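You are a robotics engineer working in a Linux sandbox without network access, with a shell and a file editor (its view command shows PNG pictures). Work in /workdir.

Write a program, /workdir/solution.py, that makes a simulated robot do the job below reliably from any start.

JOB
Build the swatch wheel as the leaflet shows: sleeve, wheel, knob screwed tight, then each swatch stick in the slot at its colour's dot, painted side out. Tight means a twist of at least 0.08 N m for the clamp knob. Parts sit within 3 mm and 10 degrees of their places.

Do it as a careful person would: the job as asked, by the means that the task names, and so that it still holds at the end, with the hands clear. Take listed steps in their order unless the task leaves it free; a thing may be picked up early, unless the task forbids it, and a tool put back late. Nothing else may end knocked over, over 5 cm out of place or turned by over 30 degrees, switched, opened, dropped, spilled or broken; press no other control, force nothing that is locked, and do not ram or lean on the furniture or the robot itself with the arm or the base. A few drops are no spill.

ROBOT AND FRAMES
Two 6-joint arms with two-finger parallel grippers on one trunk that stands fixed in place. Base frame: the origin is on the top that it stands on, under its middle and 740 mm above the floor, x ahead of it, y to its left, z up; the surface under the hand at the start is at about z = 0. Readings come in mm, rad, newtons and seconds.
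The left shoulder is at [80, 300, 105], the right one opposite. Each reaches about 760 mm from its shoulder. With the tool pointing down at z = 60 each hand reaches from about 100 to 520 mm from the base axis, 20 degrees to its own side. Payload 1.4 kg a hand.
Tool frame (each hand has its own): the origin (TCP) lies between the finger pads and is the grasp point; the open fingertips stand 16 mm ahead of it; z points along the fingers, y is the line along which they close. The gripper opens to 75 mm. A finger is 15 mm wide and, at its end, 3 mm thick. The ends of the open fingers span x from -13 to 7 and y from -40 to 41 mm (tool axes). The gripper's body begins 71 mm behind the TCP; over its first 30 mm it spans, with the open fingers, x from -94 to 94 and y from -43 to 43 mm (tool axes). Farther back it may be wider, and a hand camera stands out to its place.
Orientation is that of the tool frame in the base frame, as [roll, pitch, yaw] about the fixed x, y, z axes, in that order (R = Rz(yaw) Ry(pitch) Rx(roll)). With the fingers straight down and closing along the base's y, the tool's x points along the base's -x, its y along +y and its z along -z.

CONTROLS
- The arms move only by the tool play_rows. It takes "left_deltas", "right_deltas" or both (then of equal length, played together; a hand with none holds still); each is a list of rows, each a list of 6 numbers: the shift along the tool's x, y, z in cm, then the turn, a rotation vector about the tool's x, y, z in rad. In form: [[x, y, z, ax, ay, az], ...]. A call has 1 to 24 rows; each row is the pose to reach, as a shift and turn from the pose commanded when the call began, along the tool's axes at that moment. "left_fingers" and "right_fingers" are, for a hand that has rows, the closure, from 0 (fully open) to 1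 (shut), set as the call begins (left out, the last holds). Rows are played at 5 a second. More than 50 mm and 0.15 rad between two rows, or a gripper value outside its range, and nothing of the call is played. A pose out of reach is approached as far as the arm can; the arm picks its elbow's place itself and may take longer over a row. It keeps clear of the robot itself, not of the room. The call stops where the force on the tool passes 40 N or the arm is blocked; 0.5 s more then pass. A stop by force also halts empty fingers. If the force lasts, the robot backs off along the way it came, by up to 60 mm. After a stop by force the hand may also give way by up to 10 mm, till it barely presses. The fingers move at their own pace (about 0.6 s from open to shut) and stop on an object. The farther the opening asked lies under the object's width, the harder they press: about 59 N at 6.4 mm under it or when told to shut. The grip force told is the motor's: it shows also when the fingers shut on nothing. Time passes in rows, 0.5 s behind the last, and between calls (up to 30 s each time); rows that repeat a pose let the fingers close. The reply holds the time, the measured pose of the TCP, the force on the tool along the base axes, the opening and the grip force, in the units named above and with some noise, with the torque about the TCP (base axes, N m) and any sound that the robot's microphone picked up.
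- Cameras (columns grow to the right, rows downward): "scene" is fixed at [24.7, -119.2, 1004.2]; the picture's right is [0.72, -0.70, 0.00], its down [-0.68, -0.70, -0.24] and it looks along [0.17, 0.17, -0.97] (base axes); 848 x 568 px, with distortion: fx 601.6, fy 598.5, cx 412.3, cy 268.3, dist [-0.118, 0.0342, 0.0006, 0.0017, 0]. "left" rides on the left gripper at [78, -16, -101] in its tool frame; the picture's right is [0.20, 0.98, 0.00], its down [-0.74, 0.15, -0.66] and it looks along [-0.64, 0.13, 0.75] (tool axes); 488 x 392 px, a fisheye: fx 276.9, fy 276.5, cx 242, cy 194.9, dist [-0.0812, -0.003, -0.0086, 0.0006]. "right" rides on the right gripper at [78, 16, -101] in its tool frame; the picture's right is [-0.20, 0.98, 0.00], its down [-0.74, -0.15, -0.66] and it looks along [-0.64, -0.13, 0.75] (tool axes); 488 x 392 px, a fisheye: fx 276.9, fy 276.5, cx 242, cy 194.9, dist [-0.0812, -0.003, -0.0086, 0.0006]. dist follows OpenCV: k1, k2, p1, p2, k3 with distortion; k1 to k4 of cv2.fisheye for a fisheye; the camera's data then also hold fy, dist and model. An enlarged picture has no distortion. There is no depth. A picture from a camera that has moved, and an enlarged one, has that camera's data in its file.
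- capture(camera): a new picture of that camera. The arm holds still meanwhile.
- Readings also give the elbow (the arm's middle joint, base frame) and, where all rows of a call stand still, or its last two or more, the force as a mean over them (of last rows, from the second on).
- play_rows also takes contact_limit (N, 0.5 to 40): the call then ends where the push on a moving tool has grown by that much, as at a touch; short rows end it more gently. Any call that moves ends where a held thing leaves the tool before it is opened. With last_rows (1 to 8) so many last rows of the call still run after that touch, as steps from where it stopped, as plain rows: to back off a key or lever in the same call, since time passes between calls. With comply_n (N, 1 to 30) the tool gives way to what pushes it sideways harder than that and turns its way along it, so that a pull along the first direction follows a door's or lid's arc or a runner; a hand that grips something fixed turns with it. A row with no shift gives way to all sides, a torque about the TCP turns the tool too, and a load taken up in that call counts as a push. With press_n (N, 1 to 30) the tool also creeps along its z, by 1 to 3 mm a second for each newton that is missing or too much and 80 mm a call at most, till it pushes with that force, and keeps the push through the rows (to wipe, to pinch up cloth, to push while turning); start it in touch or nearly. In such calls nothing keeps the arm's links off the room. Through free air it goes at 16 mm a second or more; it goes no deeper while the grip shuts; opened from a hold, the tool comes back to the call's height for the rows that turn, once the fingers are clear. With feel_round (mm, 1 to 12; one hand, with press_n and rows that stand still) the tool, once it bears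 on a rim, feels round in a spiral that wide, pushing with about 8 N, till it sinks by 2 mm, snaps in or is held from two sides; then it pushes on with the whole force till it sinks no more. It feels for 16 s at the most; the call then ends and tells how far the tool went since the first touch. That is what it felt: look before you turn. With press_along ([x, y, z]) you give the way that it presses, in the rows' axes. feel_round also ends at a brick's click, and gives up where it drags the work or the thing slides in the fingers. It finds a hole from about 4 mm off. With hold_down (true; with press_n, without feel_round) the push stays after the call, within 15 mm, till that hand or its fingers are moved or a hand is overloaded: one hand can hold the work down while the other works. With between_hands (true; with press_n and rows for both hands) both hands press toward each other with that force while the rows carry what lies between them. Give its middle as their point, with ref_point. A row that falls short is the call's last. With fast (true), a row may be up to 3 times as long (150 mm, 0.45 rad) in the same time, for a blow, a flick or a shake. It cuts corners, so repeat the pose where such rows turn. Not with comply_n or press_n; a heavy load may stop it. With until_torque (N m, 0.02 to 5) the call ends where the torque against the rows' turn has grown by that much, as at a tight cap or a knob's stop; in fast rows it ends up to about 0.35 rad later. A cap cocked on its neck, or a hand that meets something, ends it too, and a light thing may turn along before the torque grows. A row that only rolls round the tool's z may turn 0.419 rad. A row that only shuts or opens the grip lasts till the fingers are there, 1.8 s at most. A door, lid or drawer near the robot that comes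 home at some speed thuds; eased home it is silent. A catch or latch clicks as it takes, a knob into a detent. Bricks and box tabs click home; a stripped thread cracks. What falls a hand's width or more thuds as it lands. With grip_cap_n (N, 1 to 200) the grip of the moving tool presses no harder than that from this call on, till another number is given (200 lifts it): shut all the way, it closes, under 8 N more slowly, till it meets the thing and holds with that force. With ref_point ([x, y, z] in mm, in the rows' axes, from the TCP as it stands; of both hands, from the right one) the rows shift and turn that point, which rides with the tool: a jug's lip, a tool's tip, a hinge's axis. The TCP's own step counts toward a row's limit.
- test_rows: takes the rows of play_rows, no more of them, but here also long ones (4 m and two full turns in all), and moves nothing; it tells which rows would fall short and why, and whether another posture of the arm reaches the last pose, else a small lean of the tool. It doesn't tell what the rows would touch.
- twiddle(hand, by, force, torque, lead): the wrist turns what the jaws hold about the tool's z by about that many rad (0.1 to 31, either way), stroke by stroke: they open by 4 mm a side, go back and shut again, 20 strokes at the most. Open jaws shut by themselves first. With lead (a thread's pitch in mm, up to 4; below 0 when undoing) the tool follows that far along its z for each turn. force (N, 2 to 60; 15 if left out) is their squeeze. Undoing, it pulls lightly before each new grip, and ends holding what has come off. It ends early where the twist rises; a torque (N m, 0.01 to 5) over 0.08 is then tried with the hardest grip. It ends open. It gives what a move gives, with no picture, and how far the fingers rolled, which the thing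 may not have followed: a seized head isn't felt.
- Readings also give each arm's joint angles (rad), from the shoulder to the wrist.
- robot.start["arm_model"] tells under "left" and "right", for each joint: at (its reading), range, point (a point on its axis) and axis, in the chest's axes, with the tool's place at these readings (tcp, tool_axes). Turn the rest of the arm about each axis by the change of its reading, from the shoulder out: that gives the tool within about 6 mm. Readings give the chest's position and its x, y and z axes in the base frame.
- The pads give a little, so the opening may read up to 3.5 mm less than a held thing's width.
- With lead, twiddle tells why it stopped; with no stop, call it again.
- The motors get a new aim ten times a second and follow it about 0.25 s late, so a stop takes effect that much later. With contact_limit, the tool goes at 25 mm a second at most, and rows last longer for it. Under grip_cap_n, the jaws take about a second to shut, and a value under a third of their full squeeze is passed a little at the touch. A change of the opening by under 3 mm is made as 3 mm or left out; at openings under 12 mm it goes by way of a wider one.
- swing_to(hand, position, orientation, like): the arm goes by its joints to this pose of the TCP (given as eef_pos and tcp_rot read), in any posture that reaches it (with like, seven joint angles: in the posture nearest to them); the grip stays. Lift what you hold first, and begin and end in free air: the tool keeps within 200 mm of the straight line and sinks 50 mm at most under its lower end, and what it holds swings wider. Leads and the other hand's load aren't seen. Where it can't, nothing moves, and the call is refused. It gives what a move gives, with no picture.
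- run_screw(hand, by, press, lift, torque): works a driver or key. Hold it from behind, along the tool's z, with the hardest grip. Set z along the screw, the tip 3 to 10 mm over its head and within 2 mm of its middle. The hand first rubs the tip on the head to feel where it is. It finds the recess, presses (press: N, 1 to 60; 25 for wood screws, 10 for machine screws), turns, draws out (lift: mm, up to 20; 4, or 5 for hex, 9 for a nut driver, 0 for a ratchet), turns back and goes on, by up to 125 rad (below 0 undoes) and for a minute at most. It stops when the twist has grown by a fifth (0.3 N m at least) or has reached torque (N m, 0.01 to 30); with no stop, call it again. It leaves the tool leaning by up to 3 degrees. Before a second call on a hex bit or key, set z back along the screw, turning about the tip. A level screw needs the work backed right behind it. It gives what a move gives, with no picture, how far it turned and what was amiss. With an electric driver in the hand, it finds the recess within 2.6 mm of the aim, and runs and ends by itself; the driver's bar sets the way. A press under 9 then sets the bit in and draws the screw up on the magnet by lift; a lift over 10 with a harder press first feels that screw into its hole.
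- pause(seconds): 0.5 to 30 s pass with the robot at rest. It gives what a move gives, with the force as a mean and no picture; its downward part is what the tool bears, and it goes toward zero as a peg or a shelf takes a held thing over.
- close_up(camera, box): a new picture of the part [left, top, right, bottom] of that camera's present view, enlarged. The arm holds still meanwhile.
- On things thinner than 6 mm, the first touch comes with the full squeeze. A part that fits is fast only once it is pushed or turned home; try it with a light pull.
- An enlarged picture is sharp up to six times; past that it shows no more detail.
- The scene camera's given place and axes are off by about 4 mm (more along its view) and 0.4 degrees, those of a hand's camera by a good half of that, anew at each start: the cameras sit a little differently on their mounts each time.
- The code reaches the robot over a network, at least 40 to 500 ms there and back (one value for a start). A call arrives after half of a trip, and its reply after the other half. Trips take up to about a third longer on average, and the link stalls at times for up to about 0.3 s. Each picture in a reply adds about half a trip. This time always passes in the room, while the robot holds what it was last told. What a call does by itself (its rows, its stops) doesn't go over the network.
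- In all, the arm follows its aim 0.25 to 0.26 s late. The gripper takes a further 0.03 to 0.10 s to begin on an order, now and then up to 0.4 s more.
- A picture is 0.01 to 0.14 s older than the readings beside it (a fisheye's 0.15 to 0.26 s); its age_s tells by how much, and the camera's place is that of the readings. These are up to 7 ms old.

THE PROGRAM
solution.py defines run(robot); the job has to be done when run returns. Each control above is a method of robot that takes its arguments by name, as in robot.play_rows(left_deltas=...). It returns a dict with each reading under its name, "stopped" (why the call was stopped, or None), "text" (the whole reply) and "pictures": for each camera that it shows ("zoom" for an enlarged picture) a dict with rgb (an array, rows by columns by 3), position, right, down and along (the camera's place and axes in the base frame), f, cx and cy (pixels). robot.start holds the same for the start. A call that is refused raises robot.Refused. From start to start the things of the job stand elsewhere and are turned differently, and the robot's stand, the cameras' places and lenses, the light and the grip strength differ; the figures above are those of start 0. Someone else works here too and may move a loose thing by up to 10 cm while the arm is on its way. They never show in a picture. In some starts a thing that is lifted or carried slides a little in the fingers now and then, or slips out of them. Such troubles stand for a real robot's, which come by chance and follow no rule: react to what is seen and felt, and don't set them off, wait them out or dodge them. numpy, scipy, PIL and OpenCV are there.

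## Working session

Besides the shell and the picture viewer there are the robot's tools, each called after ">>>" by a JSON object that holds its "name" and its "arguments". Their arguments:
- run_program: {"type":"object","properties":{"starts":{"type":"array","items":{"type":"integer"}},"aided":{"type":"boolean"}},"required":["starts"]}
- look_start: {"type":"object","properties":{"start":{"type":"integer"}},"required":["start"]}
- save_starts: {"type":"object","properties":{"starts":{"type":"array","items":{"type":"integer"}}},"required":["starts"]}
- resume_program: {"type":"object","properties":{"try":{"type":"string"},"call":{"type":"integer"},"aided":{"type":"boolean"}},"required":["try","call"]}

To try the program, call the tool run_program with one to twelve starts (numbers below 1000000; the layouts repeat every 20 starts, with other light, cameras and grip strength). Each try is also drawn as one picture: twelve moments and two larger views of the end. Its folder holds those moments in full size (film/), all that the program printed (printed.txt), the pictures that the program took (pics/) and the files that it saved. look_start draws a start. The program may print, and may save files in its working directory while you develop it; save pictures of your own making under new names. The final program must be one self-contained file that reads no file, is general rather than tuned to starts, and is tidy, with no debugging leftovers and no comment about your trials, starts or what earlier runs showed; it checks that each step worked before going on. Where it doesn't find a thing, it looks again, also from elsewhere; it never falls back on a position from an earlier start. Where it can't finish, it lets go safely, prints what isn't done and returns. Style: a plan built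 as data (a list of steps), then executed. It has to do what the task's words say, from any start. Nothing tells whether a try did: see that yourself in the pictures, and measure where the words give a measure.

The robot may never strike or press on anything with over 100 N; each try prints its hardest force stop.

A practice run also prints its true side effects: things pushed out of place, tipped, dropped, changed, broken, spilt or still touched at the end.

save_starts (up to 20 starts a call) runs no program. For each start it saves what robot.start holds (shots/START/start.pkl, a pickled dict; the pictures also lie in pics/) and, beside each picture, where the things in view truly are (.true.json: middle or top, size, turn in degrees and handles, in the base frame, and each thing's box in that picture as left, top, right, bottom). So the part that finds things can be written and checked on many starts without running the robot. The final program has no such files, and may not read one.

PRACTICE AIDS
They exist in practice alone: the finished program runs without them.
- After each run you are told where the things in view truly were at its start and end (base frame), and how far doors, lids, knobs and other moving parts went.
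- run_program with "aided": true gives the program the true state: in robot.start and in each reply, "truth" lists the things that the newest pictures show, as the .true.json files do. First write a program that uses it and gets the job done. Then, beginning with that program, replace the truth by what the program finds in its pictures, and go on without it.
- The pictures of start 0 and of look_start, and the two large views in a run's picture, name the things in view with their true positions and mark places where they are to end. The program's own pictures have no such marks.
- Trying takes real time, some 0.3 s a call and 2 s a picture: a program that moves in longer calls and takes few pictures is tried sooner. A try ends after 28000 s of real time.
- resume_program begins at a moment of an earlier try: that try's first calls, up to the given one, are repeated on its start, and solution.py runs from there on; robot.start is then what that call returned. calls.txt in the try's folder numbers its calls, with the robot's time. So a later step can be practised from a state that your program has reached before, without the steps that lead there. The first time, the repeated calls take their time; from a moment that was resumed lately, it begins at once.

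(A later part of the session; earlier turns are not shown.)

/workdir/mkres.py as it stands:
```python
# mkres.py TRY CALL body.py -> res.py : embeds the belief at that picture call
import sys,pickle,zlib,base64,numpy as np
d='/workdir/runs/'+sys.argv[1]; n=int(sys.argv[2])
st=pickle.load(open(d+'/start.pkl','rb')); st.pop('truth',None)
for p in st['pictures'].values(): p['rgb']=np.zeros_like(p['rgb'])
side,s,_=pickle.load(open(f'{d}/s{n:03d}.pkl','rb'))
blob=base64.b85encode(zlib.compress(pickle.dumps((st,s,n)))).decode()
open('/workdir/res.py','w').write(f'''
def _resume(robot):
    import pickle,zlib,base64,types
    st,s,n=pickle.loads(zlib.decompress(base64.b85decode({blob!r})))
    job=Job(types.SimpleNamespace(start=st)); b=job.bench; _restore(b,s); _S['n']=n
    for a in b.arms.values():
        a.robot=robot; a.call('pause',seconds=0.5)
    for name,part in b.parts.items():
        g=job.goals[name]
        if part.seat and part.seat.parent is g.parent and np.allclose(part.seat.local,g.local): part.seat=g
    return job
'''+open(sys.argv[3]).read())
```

```bash
cd /workdir && wc -l src/*.py dev.py off.py mock.py mkres.py && cat build.sh && cat src/a_geometry.py src/b_shapes.py src/c_belief.py
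```

```text
  108 src/a_geometry.py
  171 src/b_shapes.py
  163 src/c_belief.py
  224 src/d_vision.py
  195 src/e_arm.py
   47 src/f0_parts.py
  201 src/f1_bench.py
   99 src/g0_planner.py
  301 src/h_job.py
  109 dev.py
   16 off.py
   63 mock.py
   19 mkres.py
 1716 total
#!/bin/bash
# build.sh [extra.py]: dev build;  build.sh final: clean build
cd /workdir
if [ "$1" = final ]; then cat src/*.py | cat -s > /dev/null; python3 - <<'PY'
import glob,re
s=''.join(open(f).read() for f in sorted(glob.glob('src/*.py')))
s=re.sub(r'\n{4,}','\n\n\n',s).rstrip()+'\n'
open('solution.py','w').write(s)
PY
else cat src/*.py $1 dev.py > solution.py; fi
python3 -c "import ast;ast.parse(open('solution.py').read())"; wc -l solution.py
"""Builds the swatch wheel: sleeve, wheel, knob screwed tight, then the twelve swatch sticks.

The hand cameras fit models of the parts to the edges in their pictures. One Kalman filter turns
these fits into the places of the parts and into the errors of both arms and cameras. Lengths are
in mm, angles in rad, poses are 4 x 4 matrices, and a twist is a shift followed by a turn.
"""
from collections import namedtuple
from itertools import accumulate

import cv2
import numpy as np
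from numpy.linalg import inv, norm
from scipy.optimize import linear_sum_assignment
from scipy.spatial import ConvexHull
from scipy.spatial.transform import Rotation

DEG = np.pi / 180
X, Y, Z = np.eye(3)


class Setback(Exception):
    """A step has not worked."""


class Stop(Setback):
    """The robot has ended a move early."""


# ---------------------------------------------------------------------------------------- geometry

def unit(v):
    return v / (norm(v, axis=-1, keepdims=True) + 1e-12)


def shift(x=0.0, y=0.0, z=0.0):
    offset = np.stack(np.broadcast_arrays(x, y, z), -1)
    pose = np.zeros(offset.shape[:-1] + (4, 4)) + np.eye(4)
    pose[..., :3, 3] = offset
    return pose


def spin(axis, angle):
    """The turn about the x (0), y (1) or z (2) axis."""
    i, j = (axis + 1) % 3, (axis + 2) % 3
    pose = np.zeros(np.shape(angle) + (4, 4)) + np.eye(4)
    pose[..., i, i] = pose[..., j, j] = np.cos(angle)
    pose[..., j, i] = np.sin(angle)
    pose[..., i, j] = -np.sin(angle)
    return pose


def turns(step, first=0, last=360):
    return spin(2, np.arange(first, last, step) * DEG)


def frame(position, rotation):
    pose = shift(*np.moveaxis(np.asarray(position, float), -1, 0))
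    pose[..., :3, :3] = rotation.as_matrix()
    return pose


def twist(x):
    return frame(x[..., :3], Rotation.from_rotvec(x[..., 3:]))


def untwist(pose):
    return np.concatenate([pose[..., :3, 3], Rotation.from_matrix(pose[..., :3, :3]).as_rotvec()], -1)


def adjoint(pose):
    turn = pose[:3, :3]
    return np.block([[turn, np.cross(pose[:3, 3], turn.T).T], [np.zeros((3, 3)), turn]])


def apply(pose, points):
    """The points (n x 3) carried by one pose or by each of many."""
    return points @ np.swapaxes(pose[..., :3, :3], -1, -2) + pose[..., None, :3, 3]


def seen_from(pose, point):
    """One point in the frame of a pose or of each of many."""
    return np.einsum("...ji,...j->...i", pose[..., :3, :3], point - pose[..., :3, 3])


def row_lengths(poses):
    """How many rows of play_rows each step along some paths of the tool takes, with a little to spare."""
    steps = inv(poses[..., :-1, :, :]) @ poses[..., 1:, :, :]
    ways = untwist(steps.reshape(-1, 4, 4)).reshape(steps.shape[:-2] + (6,))
    return np.maximum(norm(ways[..., :3], axis=-1) / 44, norm(ways[..., 3:], axis=-1) / 0.135)


def grid(*axes):
    return [a.ravel() for a in np.meshgrid(*axes, indexing="ij")]


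def pointing(yaw, tilt):
    """The tool with its fingers down, leaning by tilt toward its camera, then turned by yaw."""
    return spin(2, yaw) @ spin(1, np.pi - tilt)


def tilt_of(pose):
    return np.arccos(np.clip(pose[..., 2, 2], -1, 1))


def spread(mm, degrees):
    """Six standard deviations, from one or three each for the shift and the turn."""
    return np.r_[np.ones(3) * mm, np.ones(3) * degrees * DEG]


# ------------------------------------------------------------------------------------------ shapes
# An edge sample has six rows: point, tangent, outward direction, the normals of the two faces that
# meet there, and the colour inside. It shows where just one of the two faces is turned to the eye.

def edge_samples(a, b, outward, normal_a, normal_b, colour, step):
    count = max(1, round(norm(b - a) / step))
    return [[a + (k + 0.5) / count * (b - a), unit(b - a), outward, normal_a, normal_b, colour]
            for k in range(count)]


def mark(corners, normal, colour, step=4.0):
    """The edge samples of a flat convex patch of colour."""
    corners = np.asarray(corners, float)
    return np.array([sample for a, b in zip(corners, np.roll(corners, -1, 0)) for sample in edge_samples(
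        a, b, (a + b) / 2 - corners.mean(0), normal, np.zeros(3), colour, step)])


def circle(radius, z, count=32, x=0.0, y=0.0):
    a = np.arange(count) * 2 * np.pi / count
    radius *= 1 + np.pi ** 2 / 2 / count ** 2
    return np.c_[x + radius * np.cos(a), y + radius * np.sin(a), np.full(count, z)]


def block(x, y, z):
    return np.stack(grid(x, y, z), 1).astype(float)


def rod(radius, bottom, top, count=32, x=0.0, y=0.0):
    return np.vstack([circle(radius, z, count, x, y) for z in (bottom, top)])


class Solid:
    """The convex hull of some corners. Without a colour, its outline is not looked for."""

    def __init__(self, corners, colour=None, step=4.0):
        hull = ConvexHull(corners)
        self.corners = hull.points[hull.vertices]
        self.planes = np.unique(hull.equations.round(4), axis=0)
        self.centre = (self.corners.min(0) + self.corners.max(0)) / 2
        self.radius = norm(self.corners - self.centre, axis=1).max()
        samples = []
        for face, others in enumerate(hull.neighbors):
            for k, other in enumerate(others):
                n, m = hull.equations[[face, other], :3]
                if other > face and n @ m < 0.9999:
                    a, b = hull.points[np.delete(hull.simplices[face], k)]
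                    samples += edge_samples(a, b, n + m, n, m, colour or (0, 0, 0), step)
        samples = np.array(samples)
        self.points = np.vstack([self.corners, samples[:, 0]])
        self.edges = samples if colour else samples[:0]

    def heights(self, points):
        return points @ self.planes[:, :3].T + self.planes[:, 3]

    def hides(self, eye, points):
        """Which of the points lie behind this solid."""
        rays = points - eye
        along = np.clip((self.centre - eye) @ rays.T / (rays ** 2).sum(1), 0, 1)
        hidden = norm(eye + along[:, None] * rays - self.centre, axis=1) < self.radius
        if hidden.any():
            a, b = self.heights(eye) + 0.25, self.heights(points[hidden]) + 0.25
            cut = a / (a - b + 1e-9)
            enter = np.where(a > 0, np.where(b < 0, cut, 2), 0).max(1)
            hidden[hidden] = (0 < enter) & (enter < np.where((a <= 0) & (b > 0), cut, 1).min(1))
        return hidden


class Shape:
    """Convex solids and the marks on them, with points spread over them for clearance tests."""

    def __init__(self, solids, marks=(), spacing=6.0):
        self.solids = solids
        self.edges = np.vstack([s.edges for s in solids] + list(marks))
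        for solid in solids:
            self.edges = self.edges[solid.heights(self.edges[:, 0] + 0.3 * unit(self.edges[:, 2])
                                                  + 0.2 * self.edges[:, 3]).max(1) > -0.05]
        points = np.vstack([s.points for s in solids] + [m[:, 0] for m in marks])
        self.points = points[np.unique(np.round(points / spacing), axis=0, return_index=True)[1]]
        self.centre = (points.min(0) + points.max(0)) / 2
        self.radius = norm(points - self.centre, axis=1).max()
        self.height = points[:, 2].max()


PAINTS = {
    "red": (165, 35, 42), "orange": (205, 90, 35), "yellow": (205, 165, 35), "green": (42, 112, 60),
    "teal": (42, 122, 132), "blue": (38, 52, 175), "purple": (88, 42, 128), "pink": (220, 125, 160),
    "brown": (112, 62, 42), "black": (40, 38, 40), "white": (212, 205, 205), "grey": (100, 100, 108)}
PLASTIC, STEEL, FELT, BEIGE = (166, 166, 174), (150, 150, 155), (112, 150, 126), (190, 170, 145)
SHADE, RUBBER = (70, 70, 74), (48, 48, 48)

BOARD_TOP, BOARD_SIZE = 8.0, np.array([257.6, 626.6])
FOOT_TOP, POST_SHOULDER, THREAD_START, POST_TOP = 14.0, 97.6, 103.0, 110.0
THREAD_TURNS = 6.5
SLEEVE_HEIGHT, DISC_TOP, HUB_TOP, RACK_TOP, SLOT_FLOOR = 50.0, 14.0, 34.0, 11.0, 3.0
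RACKS = shift(-103, np.array([207, -207])) @ spin(2, np.pi)  # on the board
RACK_SLOTS = shift(0, 34.0 * (np.arange(6) - 2.5))
WHEEL_SPOKES = spin(2, np.pi + np.arange(12) * 30 * DEG)
WHEEL_SLOTS = WHEEL_SPOKES @ shift(62.0, 0, SLOT_FLOOR)


def board_shape():
    corners = block(*np.outer(BOARD_SIZE / 2 - 9.6, [-1, 1]), [0])
    return Shape([Solid(np.vstack([rod(9.6, -BOARD_TOP, 0, 12, x, y) for x, y, _ in corners]), FELT, 10)])


def foot_shape():
    """The arrow points along -x; the flat of the post faces +x."""
    arrow = [(x, y, z) for x, y in ((-52, 0), (-32, 9), (-32, -9)) for z in (FOOT_TOP + 0.5, 15)]
    post = np.vstack([rod(5.85, FOOT_TOP, 94.5, 24), circle(4.3, POST_SHOULDER, 24)])
    post[:, 0] = np.minimum(post[:, 0], 4.1)
    return Shape([Solid(rod(54.6, 0, 11, 72), None, 8),
                  Solid(np.vstack([circle(54.6, 11, 72), circle(52, FOOT_TOP, 72)]), STEEL, 8),
                  Solid(arrow, PAINTS["red"], 1.5), Solid(post, STEEL),
                  Solid(np.vstack([rod(2.9, POST_SHOULDER, 108.3, 16), circle(1.8, POST_TOP, 16)]), STEEL, 3)], spacing=8)


def rack_shape():
    return Shape([Solid(block((-11.9, 11.9), (-100.2, 100.2), (0, RACK_TOP)), PLASTIC, 3)], spacing=12)


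def wheel_shape():
    """The red dot lies toward -x, as the foot's arrow does."""
    label = np.array([(77.9, -8.1, 3.1), (77.9, 8.1, 3.1), (77.9, 8.1, 12.2), (77.9, -8.1, 12.2)])
    marks = []
    for spoke, paint in zip(WHEEL_SPOKES, PAINTS.values()):
        marks.append(mark(apply(spoke, circle(7.65, 14.6, 20, 47)), Z, paint))
        marks.append(mark(apply(spoke, label), unit(spoke[:3, 0] - 0.4 * Z), paint))
    return Shape([Solid(rod(77.5, 0, DISC_TOP, 60), PLASTIC, 14), Solid(rod(15.7, DISC_TOP, HUB_TOP), None, 8)],
                 marks, 10)


def sleeve_shape():
    return Shape([Solid(rod(10.9, 0, SLEEVE_HEIGHT), (185, 185, 185))])


def knob_shape():
    return Shape([Solid(np.vstack([rod(14.4, 0, 14.8), circle(12.8, 16), circle(6, 18)]), (35, 35, 38), 3)])


def stick_shape(paint):
    """The origin is at the tip, z runs to the head, and x leaves the painted side."""
    profile = [(48, 7.3), (49.7, 7.9), (62.5, 7.9), (71, 6.2), (73.4, 4.9)]
    outline = np.array([(-1.4, side * half, z) for z, half in profile for side in (-1, 1)])
    rim, dome = outline + 0.3 * X, block([1.4], (-4.2, 4.2), (49, 66))
    stripe = [(1.4, -5.55, 29.3), (1.4, 5.55, 29.3), (1.4, 5.55, 48), (1.4, -5.55, 48)]
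    shape = Shape([Solid(block((-1.4, 1.4), (-5.55, 5.55), (0, 48)), BEIGE, 1.5),
                   Solid(np.vstack([outline, rim]), BEIGE, 2.5), Solid(np.vstack([rim, dome]), paint, 2.5)],
                  [mark(stripe, X, paint, 2.5)], 5)
    _, y, z = shape.edges[:, 0].T
    shape.edges = shape.edges[(np.abs(z - 48.5) > 1) | (np.abs(y) > 6)]
    return shape


def finger_shape(side):
    """The origin is in the plane of the pad, with the tool's axes."""
    tip = [(6.1, 0, 16), (6.1, 2.8, 16), (-5.8, 0, 16), (-5.8, 2.8, 16)]
    knuckle = [(6.25, 0.6, -14), (6.25, 8.1, -14), (-31.4, 0.6, -14), (-31.4, 2.5, -14)]
    root = [(6.5, 0, -60), (6.5, 23, -48), (-95, 0, -60), (-92, 2.5, -48), (6.5, 20, -60)]
    shape = Shape([Solid(np.multiply(tip + knuckle, (1, side, 1)), RUBBER, 1.5),
                   Solid(np.multiply(knuckle + root, (1, side, 1)))], spacing=20)
    shape.edges = shape.edges[shape.edges[:, 0, 2] > -12]
    return shape


def palm_shape(side):
    lens = block((72, 99), (-17 * side - 14, -17 * side + 14), (-124, -96))
    return Shape([Solid(block((-97, 10), (-43, 43), (-85, -58)), None, 20),
                  Solid(rod(33, -200, -85, 12, -44), None, 25),
                  Solid(np.vstack([lens, block([-15], (-8, 8), (-160, -140))]), None, 25)], spacing=20)


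# ------------------------------------------------------------------------------------------ belief

class Belief:
    """A Kalman filter over a tree of frames, with six unknowns for each."""

    def __init__(self):
        self.nodes, self.covariance = [], np.zeros((0, 0))

    def add(self, node):
        self.nodes.append(node)
        self.covariance = np.pad(self.covariance, (0, 6))
        return slice(len(self.covariance) - 6, len(self.covariance))

    def fade(self, node, keep, deviations, about=np.eye(4)):
        """Keeps a part of what is known of a node, and adds fresh doubt about a frame in it."""
        root = adjoint(about) * deviations
        self.covariance[node.slot] *= keep
        self.covariance[:, node.slot] *= keep
        self.covariance[node.slot, node.slot] += root @ root.T

    def correct(self, jacobian, before, step, after):
        """Takes in that a relative pose has moved by step, its covariance going from before to after."""
        gain = self.covariance @ jacobian.T @ inv(before)
        self.covariance -= gain @ (before - after) @ gain.T
        self.covariance = (self.covariance + self.covariance.T) / 2
        for node in self.nodes:
            node.nudge(gain[node.slot] @ step)


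class Node:
    """A frame whose pose in its parent's frame (or else the base frame) is being estimated."""

    def __init__(self, belief, parent=None, local=None, deviations=None):
        self.belief, self.slot = belief, belief.add(self)
        self.parent, self.local = parent, local
        if deviations is not None:
            belief.fade(self, 0, deviations)

    def attach(self, parent, local, deviations, about=np.eye(4)):
        self.parent, self.local = parent, local
        self.belief.fade(self, 0, deviations, about)

    def doubt(self, deviations, about=np.eye(4)):
        self.belief.fade(self, 1, deviations, about)

    @property
    def pose(self):
        return self.parent.pose @ self.local if self.parent else self.local

    def jacobian(self):
        """How the unknowns move this frame, as twists in the base frame."""
        jacobian = self.parent.jacobian() if self.parent else np.zeros((6, len(self.belief.covariance)))
        jacobian[:, self.slot] = self.columns()
        return jacobian

    def columns(self):
        return adjoint(self.pose)

    def nudge(self, step):
        if self.local is not None:
            self.local = self.local @ twist(step)


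class Body(Node):
    """A frame with a shape. Its local pose is None while its place is unknown."""

    def __init__(self, belief, name, shape, *place):
        super().__init__(belief, *place)
        self.name, self.shape = name, shape
        self.freedom = np.ones(6)  # which parts of a twist change its look

    @property
    def known(self):
        return self.local is not None and getattr(self.parent, "known", True)

    @property
    def points(self):
        return apply(self.pose, self.shape.points)


class Chain(Node):
    """The six joints of an arm. Its unknowns are the errors of their readings."""

    AXES = (2, 1, 1, 1, 0, 2)
    FLEX = np.array([0, 0.03, 0.11, 0.2, 0.55, 0]) * DEG  # rad per N m
    MASSES = np.array([1.4, 1.0, 0.85, 0.7])  # upper arm, forearm, wrist, gripper

    def __init__(self, belief, model, chest):
        real = [0, 1, 3, 4, 5, 6]
        points, axes = np.array(model["point"])[real] + chest, np.array(model["axis"])[real]
        tool = frame(model["tcp"] + chest, Rotation.from_matrix(np.transpose(model["tool_axes"])))
        wrist = points[5] + axes[5] * (axes[5] @ (points[4] - points[5]))
        root = shift(*points[0, :2], points[1, 2])
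        self.offset = norm(points[1, :2] - points[0, :2])
        self.lengths = norm(np.diff([*points[1:4], wrist], axis=0), axis=1)
        self.flange = shift(*-seen_from(tool, wrist))
        self.angles, self.errors = self.inverse(inv(root) @ tool), np.zeros(6)
        signs = np.sign((self.screws(self.angles)[1] * axes).sum(1))
        travel = np.array(model["range"])[real] - np.array(model["at"])[real, None]
        self.limits = np.sort(self.angles[:, None] + signs[:, None] * travel, axis=1)
        self.root = root
        super().__init__(belief, Node(belief, None, root, spread(4.5, 0.8)), self.forward(self.angles),
                         np.array([0.7, 0.7, 0.9, 2.2, 1.2, 4.0]) * DEG)

    def links(self, angles):
        steps = [np.eye(4), shift(self.offset), *shift(0, 0, self.lengths), np.eye(4)]
        pose, poses = np.eye(4), []
        for k, step in enumerate(steps):
            pose = pose @ step @ spin(self.AXES[k], angles[..., k])
            poses.append(pose)
        return poses

    def forward(self, angles):
        return self.links(angles)[-1] @ self.flange

    def inverse(self, pose):
        """The joint angles with the elbow up; they are not a number where the pose is out of reach."""
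        wrist = pose @ inv(self.flange)
        x, y, z = np.moveaxis(wrist[..., :3, 3], -1, 0)
        heading = np.arctan2(y, x)
        local = spin(2, -heading) @ wrist
        pitch = np.arctan2(local[..., 0, 2], local[..., 2, 2]) % (2 * np.pi)
        sway = -np.arcsin(np.clip(local[..., 1, 2], -1, 1))
        roll = np.arctan2(local[..., 1, 0], local[..., 1, 1])
        upper, fore, hand = self.lengths
        r, h = np.hypot(x, y) - self.offset - hand * np.sin(pitch), z - hand * np.cos(pitch)
        cosine = (r * r + h * h - upper ** 2 - fore ** 2) / (2 * upper * fore)
        elbow = np.arccos(np.where(np.abs(cosine) < 1, cosine, np.nan))
        shoulder = np.arctan2(r, h) - np.arctan2(fore * np.sin(elbow), upper + fore * np.cos(elbow))
        return np.stack([heading, shoulder, elbow, pitch - shoulder - elbow, sway, roll], -1)

    def screws(self, angles):
        links = self.links(angles)
        return (np.stack([link[..., :3, 3] for link in links], -2),
                np.stack([link[..., :3, axis] for link, axis in zip(links, self.AXES)], -2), links[-1])

    def sag(self, angles):
        """How far the links bend under their own weight, as joint angles."""
        points, axes, last = self.screws(angles)
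        centres = [points[..., 1:3, :].mean(-2), points[..., 2:4, :].mean(-2), points[..., 4, :],
                   (last @ self.flange @ shift(0, 0, -110))[..., :3, 3]]
        torque = 0
        for mass, centre, joints in zip(self.MASSES, centres, (2, 3, 4, 6)):
            moment = (np.cross(centre[..., None, :] - points, -9.81e-3 * mass * Z) * axes).sum(-1)
            torque = torque + moment * (np.arange(6) < joints)
        return self.FLEX * torque

    def bent(self, angles):
        return angles + self.errors + self.sag(angles)

    def margin(self, angles):
        room = np.minimum(angles - self.limits[:, 0], self.limits[:, 1] - angles)
        return np.nan_to_num(room.min(-1), nan=-1.0)

    def columns(self):
        points, axes, _ = self.screws(self.bent(self.angles))
        return adjoint(self.parent.pose) @ np.c_[np.cross(points, axes), axes].T

    def nudge(self, step):
        self.errors = self.errors + step
        self.local = self.forward(self.bent(self.angles))
```

```bash
cd /workdir && cat src/d_vision.py src/e_arm.py
```

```text
# ------------------------------------------------------------------------------------------ vision

TONE = np.array([[1 / 3, 1.4, -0.7], [1 / 3, -1.4, -0.7], [1 / 3, 0, 1.4]])  # brightness and two hues


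def tone(rgb):
    return np.log(np.asarray(rgb, float) + 15) @ TONE


def contrast(change, outside, colour):
    """The strength of a change of tone, counted in full where it leads away from the colour."""
    away = tone(outside) - tone(colour)
    away[..., 0] -= np.clip(away[..., 0], -0.25, 0.25)
    return 0.75 * np.maximum((change * unit(away)).sum(-1), 0) + 0.25 * norm(change, axis=-1)


def showing(edges, eye):
    """Which edge samples show to one eye or to each of many."""
    a, b = (eye @ edges[:, k].T > (edges[:, k] * edges[:, 0]).sum(1) for k in (3, 4))
    return a != b


def hidden(eye, points, bodies):
    result = np.zeros(len(points), bool)
    for body in bodies:
        back = inv(body.pose)
        start, ends = apply(back, eye[None])[0], apply(back, points)
        for solid in body.shape.solids:
            result |= solid.hides(start, ends)
    return result


class Lens:
    """The projection of a picture, from points in its camera's frame."""

    def __init__(self, picture):
        self.size = np.array(picture["rgb"].shape[1::-1])
        self.focal = np.array([picture["f"], picture.get("fy", picture["f"])])
        self.middle = np.array([picture["cx"], picture["cy"]])
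        self.fisheye = picture["dist"] if picture.get("model") == "fisheye" else None

    def pixels(self, points):
        across, depth = points[..., :2], points[..., 2:]
        if self.fisheye is None:
            return across / np.maximum(depth, 1e-3) * self.focal + self.middle
        radius = norm(across, axis=-1, keepdims=True) + 1e-9
        angle = np.minimum(np.arctan2(radius, depth), 1.4)
        bend = np.polyval([*self.fisheye[::-1], 1], angle * angle)
        return across * (angle * bend / radius) * self.focal + self.middle

    def inside(self, pixels, border=3):
        framed = ((pixels > border) & (pixels < self.size - 1 - border)).all(-1)
        if self.fisheye is None:
            return framed
        return framed & (norm(pixels - self.middle, axis=-1) < self.size[0] / 2 - border)


class View(Lens):
    """A picture from a camera, with the bodies that may hide each other in it."""

    def __init__(self, picture, camera, bodies, cast):
        super().__init__(picture)
        self.rgb = (picture["rgb"] / cast).astype(np.float32)
        self.camera, self.bodies, self.blurred, self.shown = camera, bodies, {}, set()
        self.free = np.ones(self.rgb.shape[:2], np.uint8)

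    def colours(self, pixels, blur=1.0):
        blur = round(blur * 4) / 4
        if blur not in self.blurred:
            self.blurred[blur] = cv2.GaussianBlur(self.rgb, (0, 0), blur)
        places = np.clip(pixels, -9, 9999).reshape(-1, 2).astype(np.float32)
        rows = np.pad(places, ((0, 1000 - len(places) % 1000), (0, 0))).reshape(-1, 1000, 2)
        values = cv2.remap(self.blurred[blur], rows, None, cv2.INTER_LINEAR, borderMode=cv2.BORDER_REPLICATE)
        return values.reshape(-1, 3)[:len(places)].reshape(pixels.shape[:-1] + (3,))

    def visible(self, body, pose):
        """The edge samples in sight of a body that has this pose in the camera's frame."""
        eye = inv(pose)[:3, 3]
        edges = body.shape.edges[showing(body.shape.edges, eye)]
        edges = edges[self.inside(self.pixels(apply(pose, edges[:, 0])))]
        for solid in body.shape.solids:
            edges = edges[~solid.hides(eye, edges[:, 0])]
        others = [other for other in self.bodies if other is not body and other.known]
        return edges[~hidden(self.camera.pose[:3, 3], apply(body.pose, edges[:, 0]), others)]

    def extent(self, body):
        """About how many pixels of a body's edges are in sight."""
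        pose = inv(self.camera.pose) @ body.pose
        pixels = self.pixels(apply(pose, self.visible(body, pose)[:, 0]))
        return 8 * len(np.unique(pixels // 8, axis=0))

    def normals(self, points, tangents, outward):
        """The pixels of edge points, and the outward normals of the edges there."""
        pixels = self.pixels(points)
        ahead = unit(self.pixels(points + 0.1 * tangents) - pixels)
        side = np.sign((np.cross(points, tangents) * outward).sum(-1, keepdims=True))
        return pixels, side * ahead[..., ::-1] * (-1, 1)

    def score(self, poses, edges, gap):
        """How well the edges, at each of many poses, part their colour from another one (0 to 1)."""
        scores = []
        for batch in np.array_split(poses, 1 + len(poses) * len(edges) // 300000):
            shown = showing(edges, seen_from(batch, np.zeros(3)))
            i, k = np.nonzero(shown)
            turned = edges[k, :3] @ np.swapaxes(batch[i, :3, :3], 1, 2)
            pixels, normals = self.normals(turned[:, 0] + batch[i, :3, 3], turned[:, 1], turned[:, 2])
            inner, outer = (self.colours(pixels + s * gap * normals, max(1, gap / 3)) for s in (-1, 1))
            strength = contrast(tone(outer) - tone(inner), outer, edges[k, 5])
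            likeness = 1 / (1 + (((tone(inner) - tone(edges[k, 5])) / (0.9, 0.4, 0.4)) ** 2).sum(1))
            column, row = np.clip(pixels, 0, self.size - 1).astype(int).T
            merit = strength / (strength + 0.15) * likeness * self.inside(pixels) * self.free[row, column]
            scores.append(np.bincount(i, merit, len(batch)) / (shown.sum(1) + 1))
        return np.concatenate(scores)

    def trace(self, pose, edges, span):
        """Looks across each edge for up to span pixels. Gives the places found, normals and weights."""
        pixels, normals = self.normals(apply(pose, edges[:, 0]), *(edges[:, k] @ pose[:3, :3].T for k in (1, 2)))
        step = max(0.5, span / 8)
        offsets = np.arange(-int(span / step) - 2, int(span / step) + 3) * step
        lines = pixels[:, None] + offsets[:, None] * normals[:, None]
        aside = (normals[:, ::-1] * (-1.5, 1.5))[:, None]
        blur = max(0.75, step)
        colours = sum(self.colours(lines + s * aside, blur) for s in (-1, 0, 1)) / 3
        change = (colours[:, 2:] - colours[:, :-2]) / (colours.mean(1, keepdims=True) + 15) @ TONE
        outside = self.colours(lines[:, 1:-1] + 2 * blur * normals[:, None], blur)
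        strength = contrast(change, outside, edges[:, None, 5])[:, 1:-1]
        size = norm(change, axis=-1)
        strength *= (size[:, 1:-1] >= size[:, :-2]) & (size[:, 1:-1] > size[:, 2:])
        rows, best = np.arange(len(edges)), np.argmax(strength * np.exp(-(offsets[2:-2] / span) ** 2), 1)
        a, b, c = (size[rows, best + k] for k in range(3))
        found = offsets[best + 2] + step * np.clip((a - c) / np.minimum(2 * (a - 2 * b + c), -1e-6), -0.5, 0.5)
        return pixels + found[:, None] * normals, normals, np.clip(strength[rows, best] / 0.04, 0, 1) ** 2

    def slopes(self, pose, edges, normals):
        """How many pixels each edge moves outward with each part of a twist of the body."""
        steps = spread(0.01, 0.01)
        moved = self.pixels(apply(pose @ twist(np.diag(steps)), edges[:, 0]))
        return ((moved - self.pixels(apply(pose, edges[:, 0]))) * normals).sum(-1).T / steps

    def fit(self, body, guess, prior, within=None):
        """Fits a body's pose. Gives the twist from the guess, its covariance and the share of edges found."""
        edges, offset = self.visible(body, guess), np.zeros(6)
        if len(edges) < 12:
            return offset, prior, 0.0
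        root = np.linalg.cholesky(prior if within is None else inv(inv(prior) + np.diag(within ** -2.0)))
        random = np.random.default_rng(0)
        doubt = np.percentile(norm(self.slopes(guess, edges, self.trace(guess, edges, 2)[1]) @ root, axis=1), 80)
        width = 1.6
        while doubt * width > 2.5:
            tries = offset + width * random.normal(size=(1200, 6)) @ root.T
            tries[0] = offset
            scores = self.score(guess @ twist(tries), edges[::1 + len(edges) // 90],
                                np.clip(doubt * width / 3, 1.5, 7))
            offset = tries[np.argmax(scores - 0.004 * ((tries @ inv(root).T) ** 2).sum(1))]
            width /= 2.5
        stiffness = np.pad(inv(prior), (0, 1))
        stiffness[6, 6] = 1 / 0.5 ** 2
        state = np.r_[offset, 0.0]  # the seventh unknown lets the whole outline swell
        for span in (np.clip(3 * doubt, 3, 6), 3, 2):
            edges = self.visible(body, guess @ twist(state[:6]))
            if len(edges) < 12:
                return np.zeros(6), prior, 0.0
            found, normals, weights = self.trace(guess @ twist(state[:6]), edges, span)
            slopes = np.c_[self.slopes(guess @ twist(state[:6]), edges, normals), np.ones(len(edges))]
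            for reach in span * np.array([0.7, 0.5, 0.4]):
                pixels = self.pixels(apply(guess @ twist(state[:6]), edges[:, 0]))
                misses = ((pixels - found) * normals).sum(1) + state[6]
                trust = weights / (1 + (misses / reach) ** 2) ** 2
                trust *= min(1, 60 / (trust.sum() + 1e-9)) / 0.6 ** 2
                information = slopes.T @ (slopes * trust[:, None]) + stiffness
                state -= np.linalg.solve(information, slopes.T @ (trust * misses) + stiffness @ state)
        return state[:6], inv(information)[:6, :6], np.mean(weights * (np.abs(misses) < 1.2))

    def observe(self, body, least=0.45, within=None):
        """Looks for a body near its believed place and, if it is there, corrects the belief."""
        belief = body.belief
        jacobian = body.freedom[:, None] * adjoint(inv(body.pose)) @ (body.jacobian() - self.camera.jacobian())
        misfit = max(0.2 / body.shape.radius, 0.003)  # how far the model's own size and turn may be off
        ray = np.r_[seen_from(body.pose, self.camera.pose[:3, 3]), 0, 0, 0] * misfit
        prior = (jacobian @ belief.covariance @ jacobian.T + np.outer(ray, ray)
                 + np.diag(spread(0.7 * misfit * body.shape.radius, misfit / DEG) ** 2))
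        step, posterior, share = self.fit(body, inv(self.camera.pose) @ body.pose, prior, within)
        found = share >= least + step @ inv(prior) @ step / 100
        if found:
            belief.correct(jacobian, prior, step, posterior)
            self.shown.add(body)
        return found

    def observe_moved(self, body, node, deviations, about=np.eye(4)):
        """Looks for a body once more, supposing that a node has moved by about so much."""
        before = body.belief.covariance.copy()
        node.doubt(deviations, about)
        found = self.observe(body, 0.6)
        if not found:
            body.belief.covariance = before
        return found

    def blank(self, bodies):
        """Leaves what these bodies cover, and nothing else, out of the scores."""
        self.free[:] = 1
        for body in bodies:
            for solid in body.shape.solids:
                points = apply(inv(self.camera.pose) @ body.pose, solid.points)
                if points[:, 2].min() > 10:
                    outline = cv2.convexHull(self.pixels(points).astype(np.int32))
                    cv2.fillConvexPoly(self.free, outline, 0)

    def search(self, body, places, coarseness):
        """The best of many places for a body, and its score. They lie about coarseness mm apart."""
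        poses = inv(self.camera.pose) @ places
        centres = apply(poses, body.shape.centre[None])[:, 0]
        order = np.nonzero(self.inside(self.pixels(centres), -100 * (body.shape.radius > 200)))[0]
        if not len(order):
            return None, 0.0
        gap = np.clip(0.7 * coarseness * self.focal[0] / np.median(norm(centres[order], axis=1)), 1.5, 7)
        edges = np.random.default_rng(0).permutation(body.shape.edges)
        while True:
            count = max(12, 1200000 // len(order))
            scores = self.score(poses[order], edges[:count], gap)
            if count >= len(edges):
                return places[order[np.argmax(scores)]], scores.max()
            order = order[np.argsort(-scores)[:len(order) // 12]]


# --------------------------------------------------------------------------------------------- arm

class Drag:
    """How far each motor rests behind its command: a bias from the load, plus friction either way."""

    FRICTION = np.array([5, 8, 9.5, 7, 6.5, 5.5]) * 1e-3
    PRIOR = np.diag([4e-3, 2e-3]) ** 2
    SCATTER = 2e-3

    def __init__(self):
        self.state, self.covariance = np.c_[np.zeros(6), self.FRICTION], np.tile(self.PRIOR, (6, 1, 1))
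        self.bias, self.friction = self.state.T

    def fade(self, keep):
        self.covariance = keep ** 2 * self.covariance + (1 - keep ** 2) * self.PRIOR
        self.friction += (1 - keep) * 0.3 * (self.FRICTION - self.friction)

    def learn(self, senses, gaps):
        """Takes in the gaps left by joints that have turned in these senses (1, -1, or 0 for none)."""
        slopes = np.c_[np.abs(senses), senses]
        shared = np.einsum("jab,jb->ja", self.covariance, slopes)
        gain = shared / ((slopes * shared).sum(1, keepdims=True) + self.SCATTER ** 2)
        self.state += gain * np.clip(gaps - (slopes * self.state).sum(1), -0.02, 0.02)[:, None]
        self.covariance -= gain[:, :, None] * shared[:, None]


class Arm:
    """One arm. Poses given to it are true ones; it makes up for its errors, friction and backlash."""

    SLACK = spread(0.7, 0.15)  # what the model of the joints leaves unexplained
    BACKLASH = np.array([3, 1, 0.9, 1.2, 3, 3]) * 1e-3  # how far each link trails its motor
    SUBSETS = np.stack(grid(*[(0, 1)] * 6), 1)
    RADII = np.array([125, 85, 85, 40, 45])
    FULL_WIDTH = 75.0

    def __init__(self, robot, belief, side):
        self.robot, self.belief, self.side = robot, belief, side
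        start, picture = robot.start, robot.start["pictures"][side]
        self.chain = Chain(belief, start["arm_model"][side], np.array(start["chest position"]))
        self.tool = Node(belief, self.chain, np.eye(4), self.SLACK)
        self.mount = inv(self.tool_reading(start)) @ self.camera_reading(picture)
        self.camera = Node(belief, self.tool, self.mount, spread(2, 0.25))
        self.lens, self.cast = Lens(picture), np.ones(3)
        self.fingers = [Body(belief, "finger", finger_shape(s), self.tool) for s in (-1, 1)]
        self.palm = Body(belief, "palm", palm_shape(-np.sign(self.mount[1, 3])), self.tool, np.eye(4))
        self.drag, self.sent, self.held, self.opening = Drag(), None, None, self.FULL_WIDTH
        self.take_readings(start)

    def tool_reading(self, reply):
        return frame(reply[f"{self.side}_eef_pos"], Rotation.from_euler("xyz", reply[f"{self.side}_tcp_rot"]))

    @staticmethod
    def camera_reading(picture):
        axes = np.c_[picture["right"], picture["down"], picture["along"]]
        return frame(picture["position"], Rotation.from_matrix(axes))

    @property
    def angles(self):
        return self.chain.angles

    @property
    def bodies(self):
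        return [*self.fingers, self.palm] + ([self.held] if self.held else [])

    @property
    def origin(self):
        """The joint command that rows start from, as far as it is known."""
        return self.motors if self.sent is None else self.sent

    def follow(self, reading, commands=()):
        """Takes in a reading of the tool's pose, reached by these commands. The links trail the motors."""
        self.motors, angles = self.chain.inverse(inv(self.chain.root) @ reading), self.angles
        loose = self.drag.friction + self.BACKLASH + 3 * Drag.SCATTER
        for command in commands:
            angles = np.clip(angles, command - self.drag.bias - loose, command - self.drag.bias + loose)
        angles = np.clip(angles, self.motors - self.BACKLASH, self.motors + self.BACKLASH)
        keep = np.exp(-norm(angles - self.angles) / 0.4 - 0.01)
        self.tool.local = twist(keep * untwist(self.tool.local))
        self.belief.fade(self.tool, keep, self.SLACK * np.sqrt(1 - keep ** 2))
        self.drag.fade(keep)
        self.chain.angles = angles
        self.chain.nudge(0)

    def take_readings(self, reply, commands=()):
        self.follow(self.tool_reading(reply), commands)
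        self.width, self.torque, self.joints = (reply[f"{self.side}_{key}"] for key in ("width", "torque", "joint angles"))
        for side, finger in zip((-1, 1), self.fingers):
            finger.attach(self.tool, shift(0, side * self.width / 2), spread((0.1, 0.3, 0.1), 0.02))

    def call(self, control, commands=(), **arguments):
        try:
            reply = getattr(self.robot, control)(**arguments)
        except self.robot.Refused as refusal:
            raise Setback(f"{control} was refused: {refusal}") from refusal
        if "clock" in reply:
            self.take_readings(reply, () if reply["stopped"] else commands)
        return reply

    def aim(self, tools):
        """The joint angles at which the tool truly has these poses."""
        angles = self.chain.inverse(inv(self.chain.parent.pose) @ tools @ inv(self.tool.local)) - self.chain.errors
        return angles - self.chain.sag(angles)

    def tools(self, angles):
        """The true poses of the tool at these joint angles."""
        return self.chain.parent.pose @ self.chain.forward(self.chain.bent(angles)) @ self.tool.local

    def spheres(self, angles):
        """The middles of the spheres round wrist and hand that the robot keeps from its other arm's."""
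        links = self.chain.links(angles)
        hand = apply(links[-1] @ self.chain.flange, np.array([(-44, 0, -80), (0, 0, 0), self.mount[:3, 3]]))
        points = np.concatenate([np.stack([links[3], links[4]], -3)[..., :3, 3], hand], -2)
        return apply(self.chain.root, points)

    def within_limits(self, angles):
        return np.clip(angles, self.chain.limits[:, 0] + 0.003, self.chain.limits[:, 1] - 0.003)

    def play(self, commands, opening=None, **options):
        """Plays rows through these joint commands."""
        if opening is not None:
            self.opening = opening
        commands = np.vstack([self.origin, self.within_limits(commands)])
        counts = 1 + (row_lengths(self.chain.forward(commands)) / 1.08).astype(int)
        commands = np.vstack([np.linspace(a, b, n + 1)[1:] for a, b, n in zip(commands, commands[1:], counts)])
        for angles in np.array_split(commands, 1 + (len(commands) - 1) // 24):
            rows = untwist(inv(self.chain.forward(self.origin)) @ self.chain.forward(angles)) / (10, 10, 10, 1, 1, 1)
            reply = self.call("play_rows", angles, **options, **{
                f"{self.side}_deltas": rows.tolist(), f"{self.side}_fingers": 1 - self.opening / self.FULL_WIDTH})
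            if reply["stopped"] or "out of reach" in reply["text"]:
                self.sent = None
                raise Stop(f"the {self.side} arm: {reply['stopped'] or 'a row fell short'}")
            if self.sent is not None:
                self.sent = angles[-1]

    def regain_command(self):
        """After a stop the commanded pose is not known; in free air a swing on the spot sets it anew."""
        if self.sent is None:
            angles = np.clip(self.motors, self.chain.limits[:, 0] + 0.01, self.chain.limits[:, 1] - 0.01)
            pose = self.chain.root @ self.chain.forward(angles)
            self.call("swing_to", hand=self.side, like=list(self.joints), position=pose[:3, 3].tolist(),
                      orientation=Rotation.from_matrix(pose[:3, :3]).as_euler("xyz").tolist())
            self.sent = angles

    def set_fingers(self, opening, rows=4, **options):
        """Opens or shuts the fingers with the arm's joints eased."""
        here = self.motors if self.sent is None else self.angles + self.drag.bias
        self.play(np.tile(here, (rows, 1)), opening, **options)

    def steer(self, path, free, **options):
        """Takes the links through these angles. In free air it learns the drag on the joints."""
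        path, before = self.within_limits(path), self.angles
        ahead = path[np.minimum(np.arange(len(path)) + 2, len(path) - 1)]
        meant = np.array(list(accumulate(np.diff(ahead, axis=0, prepend=[before]) / 0.001,
                                         lambda sense, step: np.clip(sense + step, -1, 1), initial=0))[1:])
        self.play(path + self.drag.bias + meant * (self.drag.friction + self.BACKLASH), **options)
        if free and self.sent is not None:
            moved = np.abs(self.angles - before) > 0.0007
            senses = np.where(moved, np.sign(self.angles - before), np.trunc(meant[-1]))
            self.drag.learn(senses, self.sent - self.motors + ~moved * senses * Drag.SCATTER)

    def glide(self, goal, step=5.0, free=True):
        """Moves straight to a pose, step mm a row."""
        way = untwist(inv(self.tool.pose) @ goal)
        count = int(max(2, np.ceil(norm(way[:3]) / step), np.ceil(norm(way[3:]) / 0.05)))
        path = self.aim(self.tool.pose @ twist(way * np.linspace(0, 1, count + 1)[1:, None]))
        if not np.isfinite(path).all():
            raise Setback("a pose is out of reach")
        self.steer(path, free)

    def trim(self, goal, point, tolerance):
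        """Nears a pose with only those joints that gain more at a point of the tool than they scatter."""
        centre = shift(*apply(self.tool.pose, point[None])[0])
        scales = spread((1, 1, 2.5), (2, 2, 3))
        miss = untwist(inv(centre) @ goal @ inv(self.tool.pose) @ centre) / scales
        slopes = adjoint(inv(centre)) @ self.chain.columns() / scales[:, None] * self.SUBSETS[:, None]
        steps = (self.within_limits(self.angles + np.linalg.pinv(slopes) @ miss) - self.angles) * self.SUBSETS
        left = np.einsum("sij,sj->si", slopes, steps) - miss
        costs = (left ** 2).sum(1) + Drag.SCATTER ** 2 * (slopes ** 2).sum((1, 2))
        if costs[0] - costs.min() < tolerance ** 2:
            return False
        self.steer(self.angles + np.linspace(0, steps[np.argmin(costs)], 3)[1:], True)
        return True

    def settle(self, goal, point, tolerance, tries=5):
        """Comes to a pose, judged at a point of the tool, until a further try promises too little."""
        if norm(untwist(inv(self.tool.pose) @ goal) / spread(5, 3)) > 1:
            self.glide(goal)
        for _ in range(tries):
            if not self.trim(goal, point, tolerance):
                break

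    def nodded(self, angles, drop):
        """These angles with the shoulder alone turned so that the hand sinks by drop."""
        return angles + np.eye(6)[1] * drop / (norm(self.chain.forward(angles)[:2, 3]) - self.chain.offset)
```

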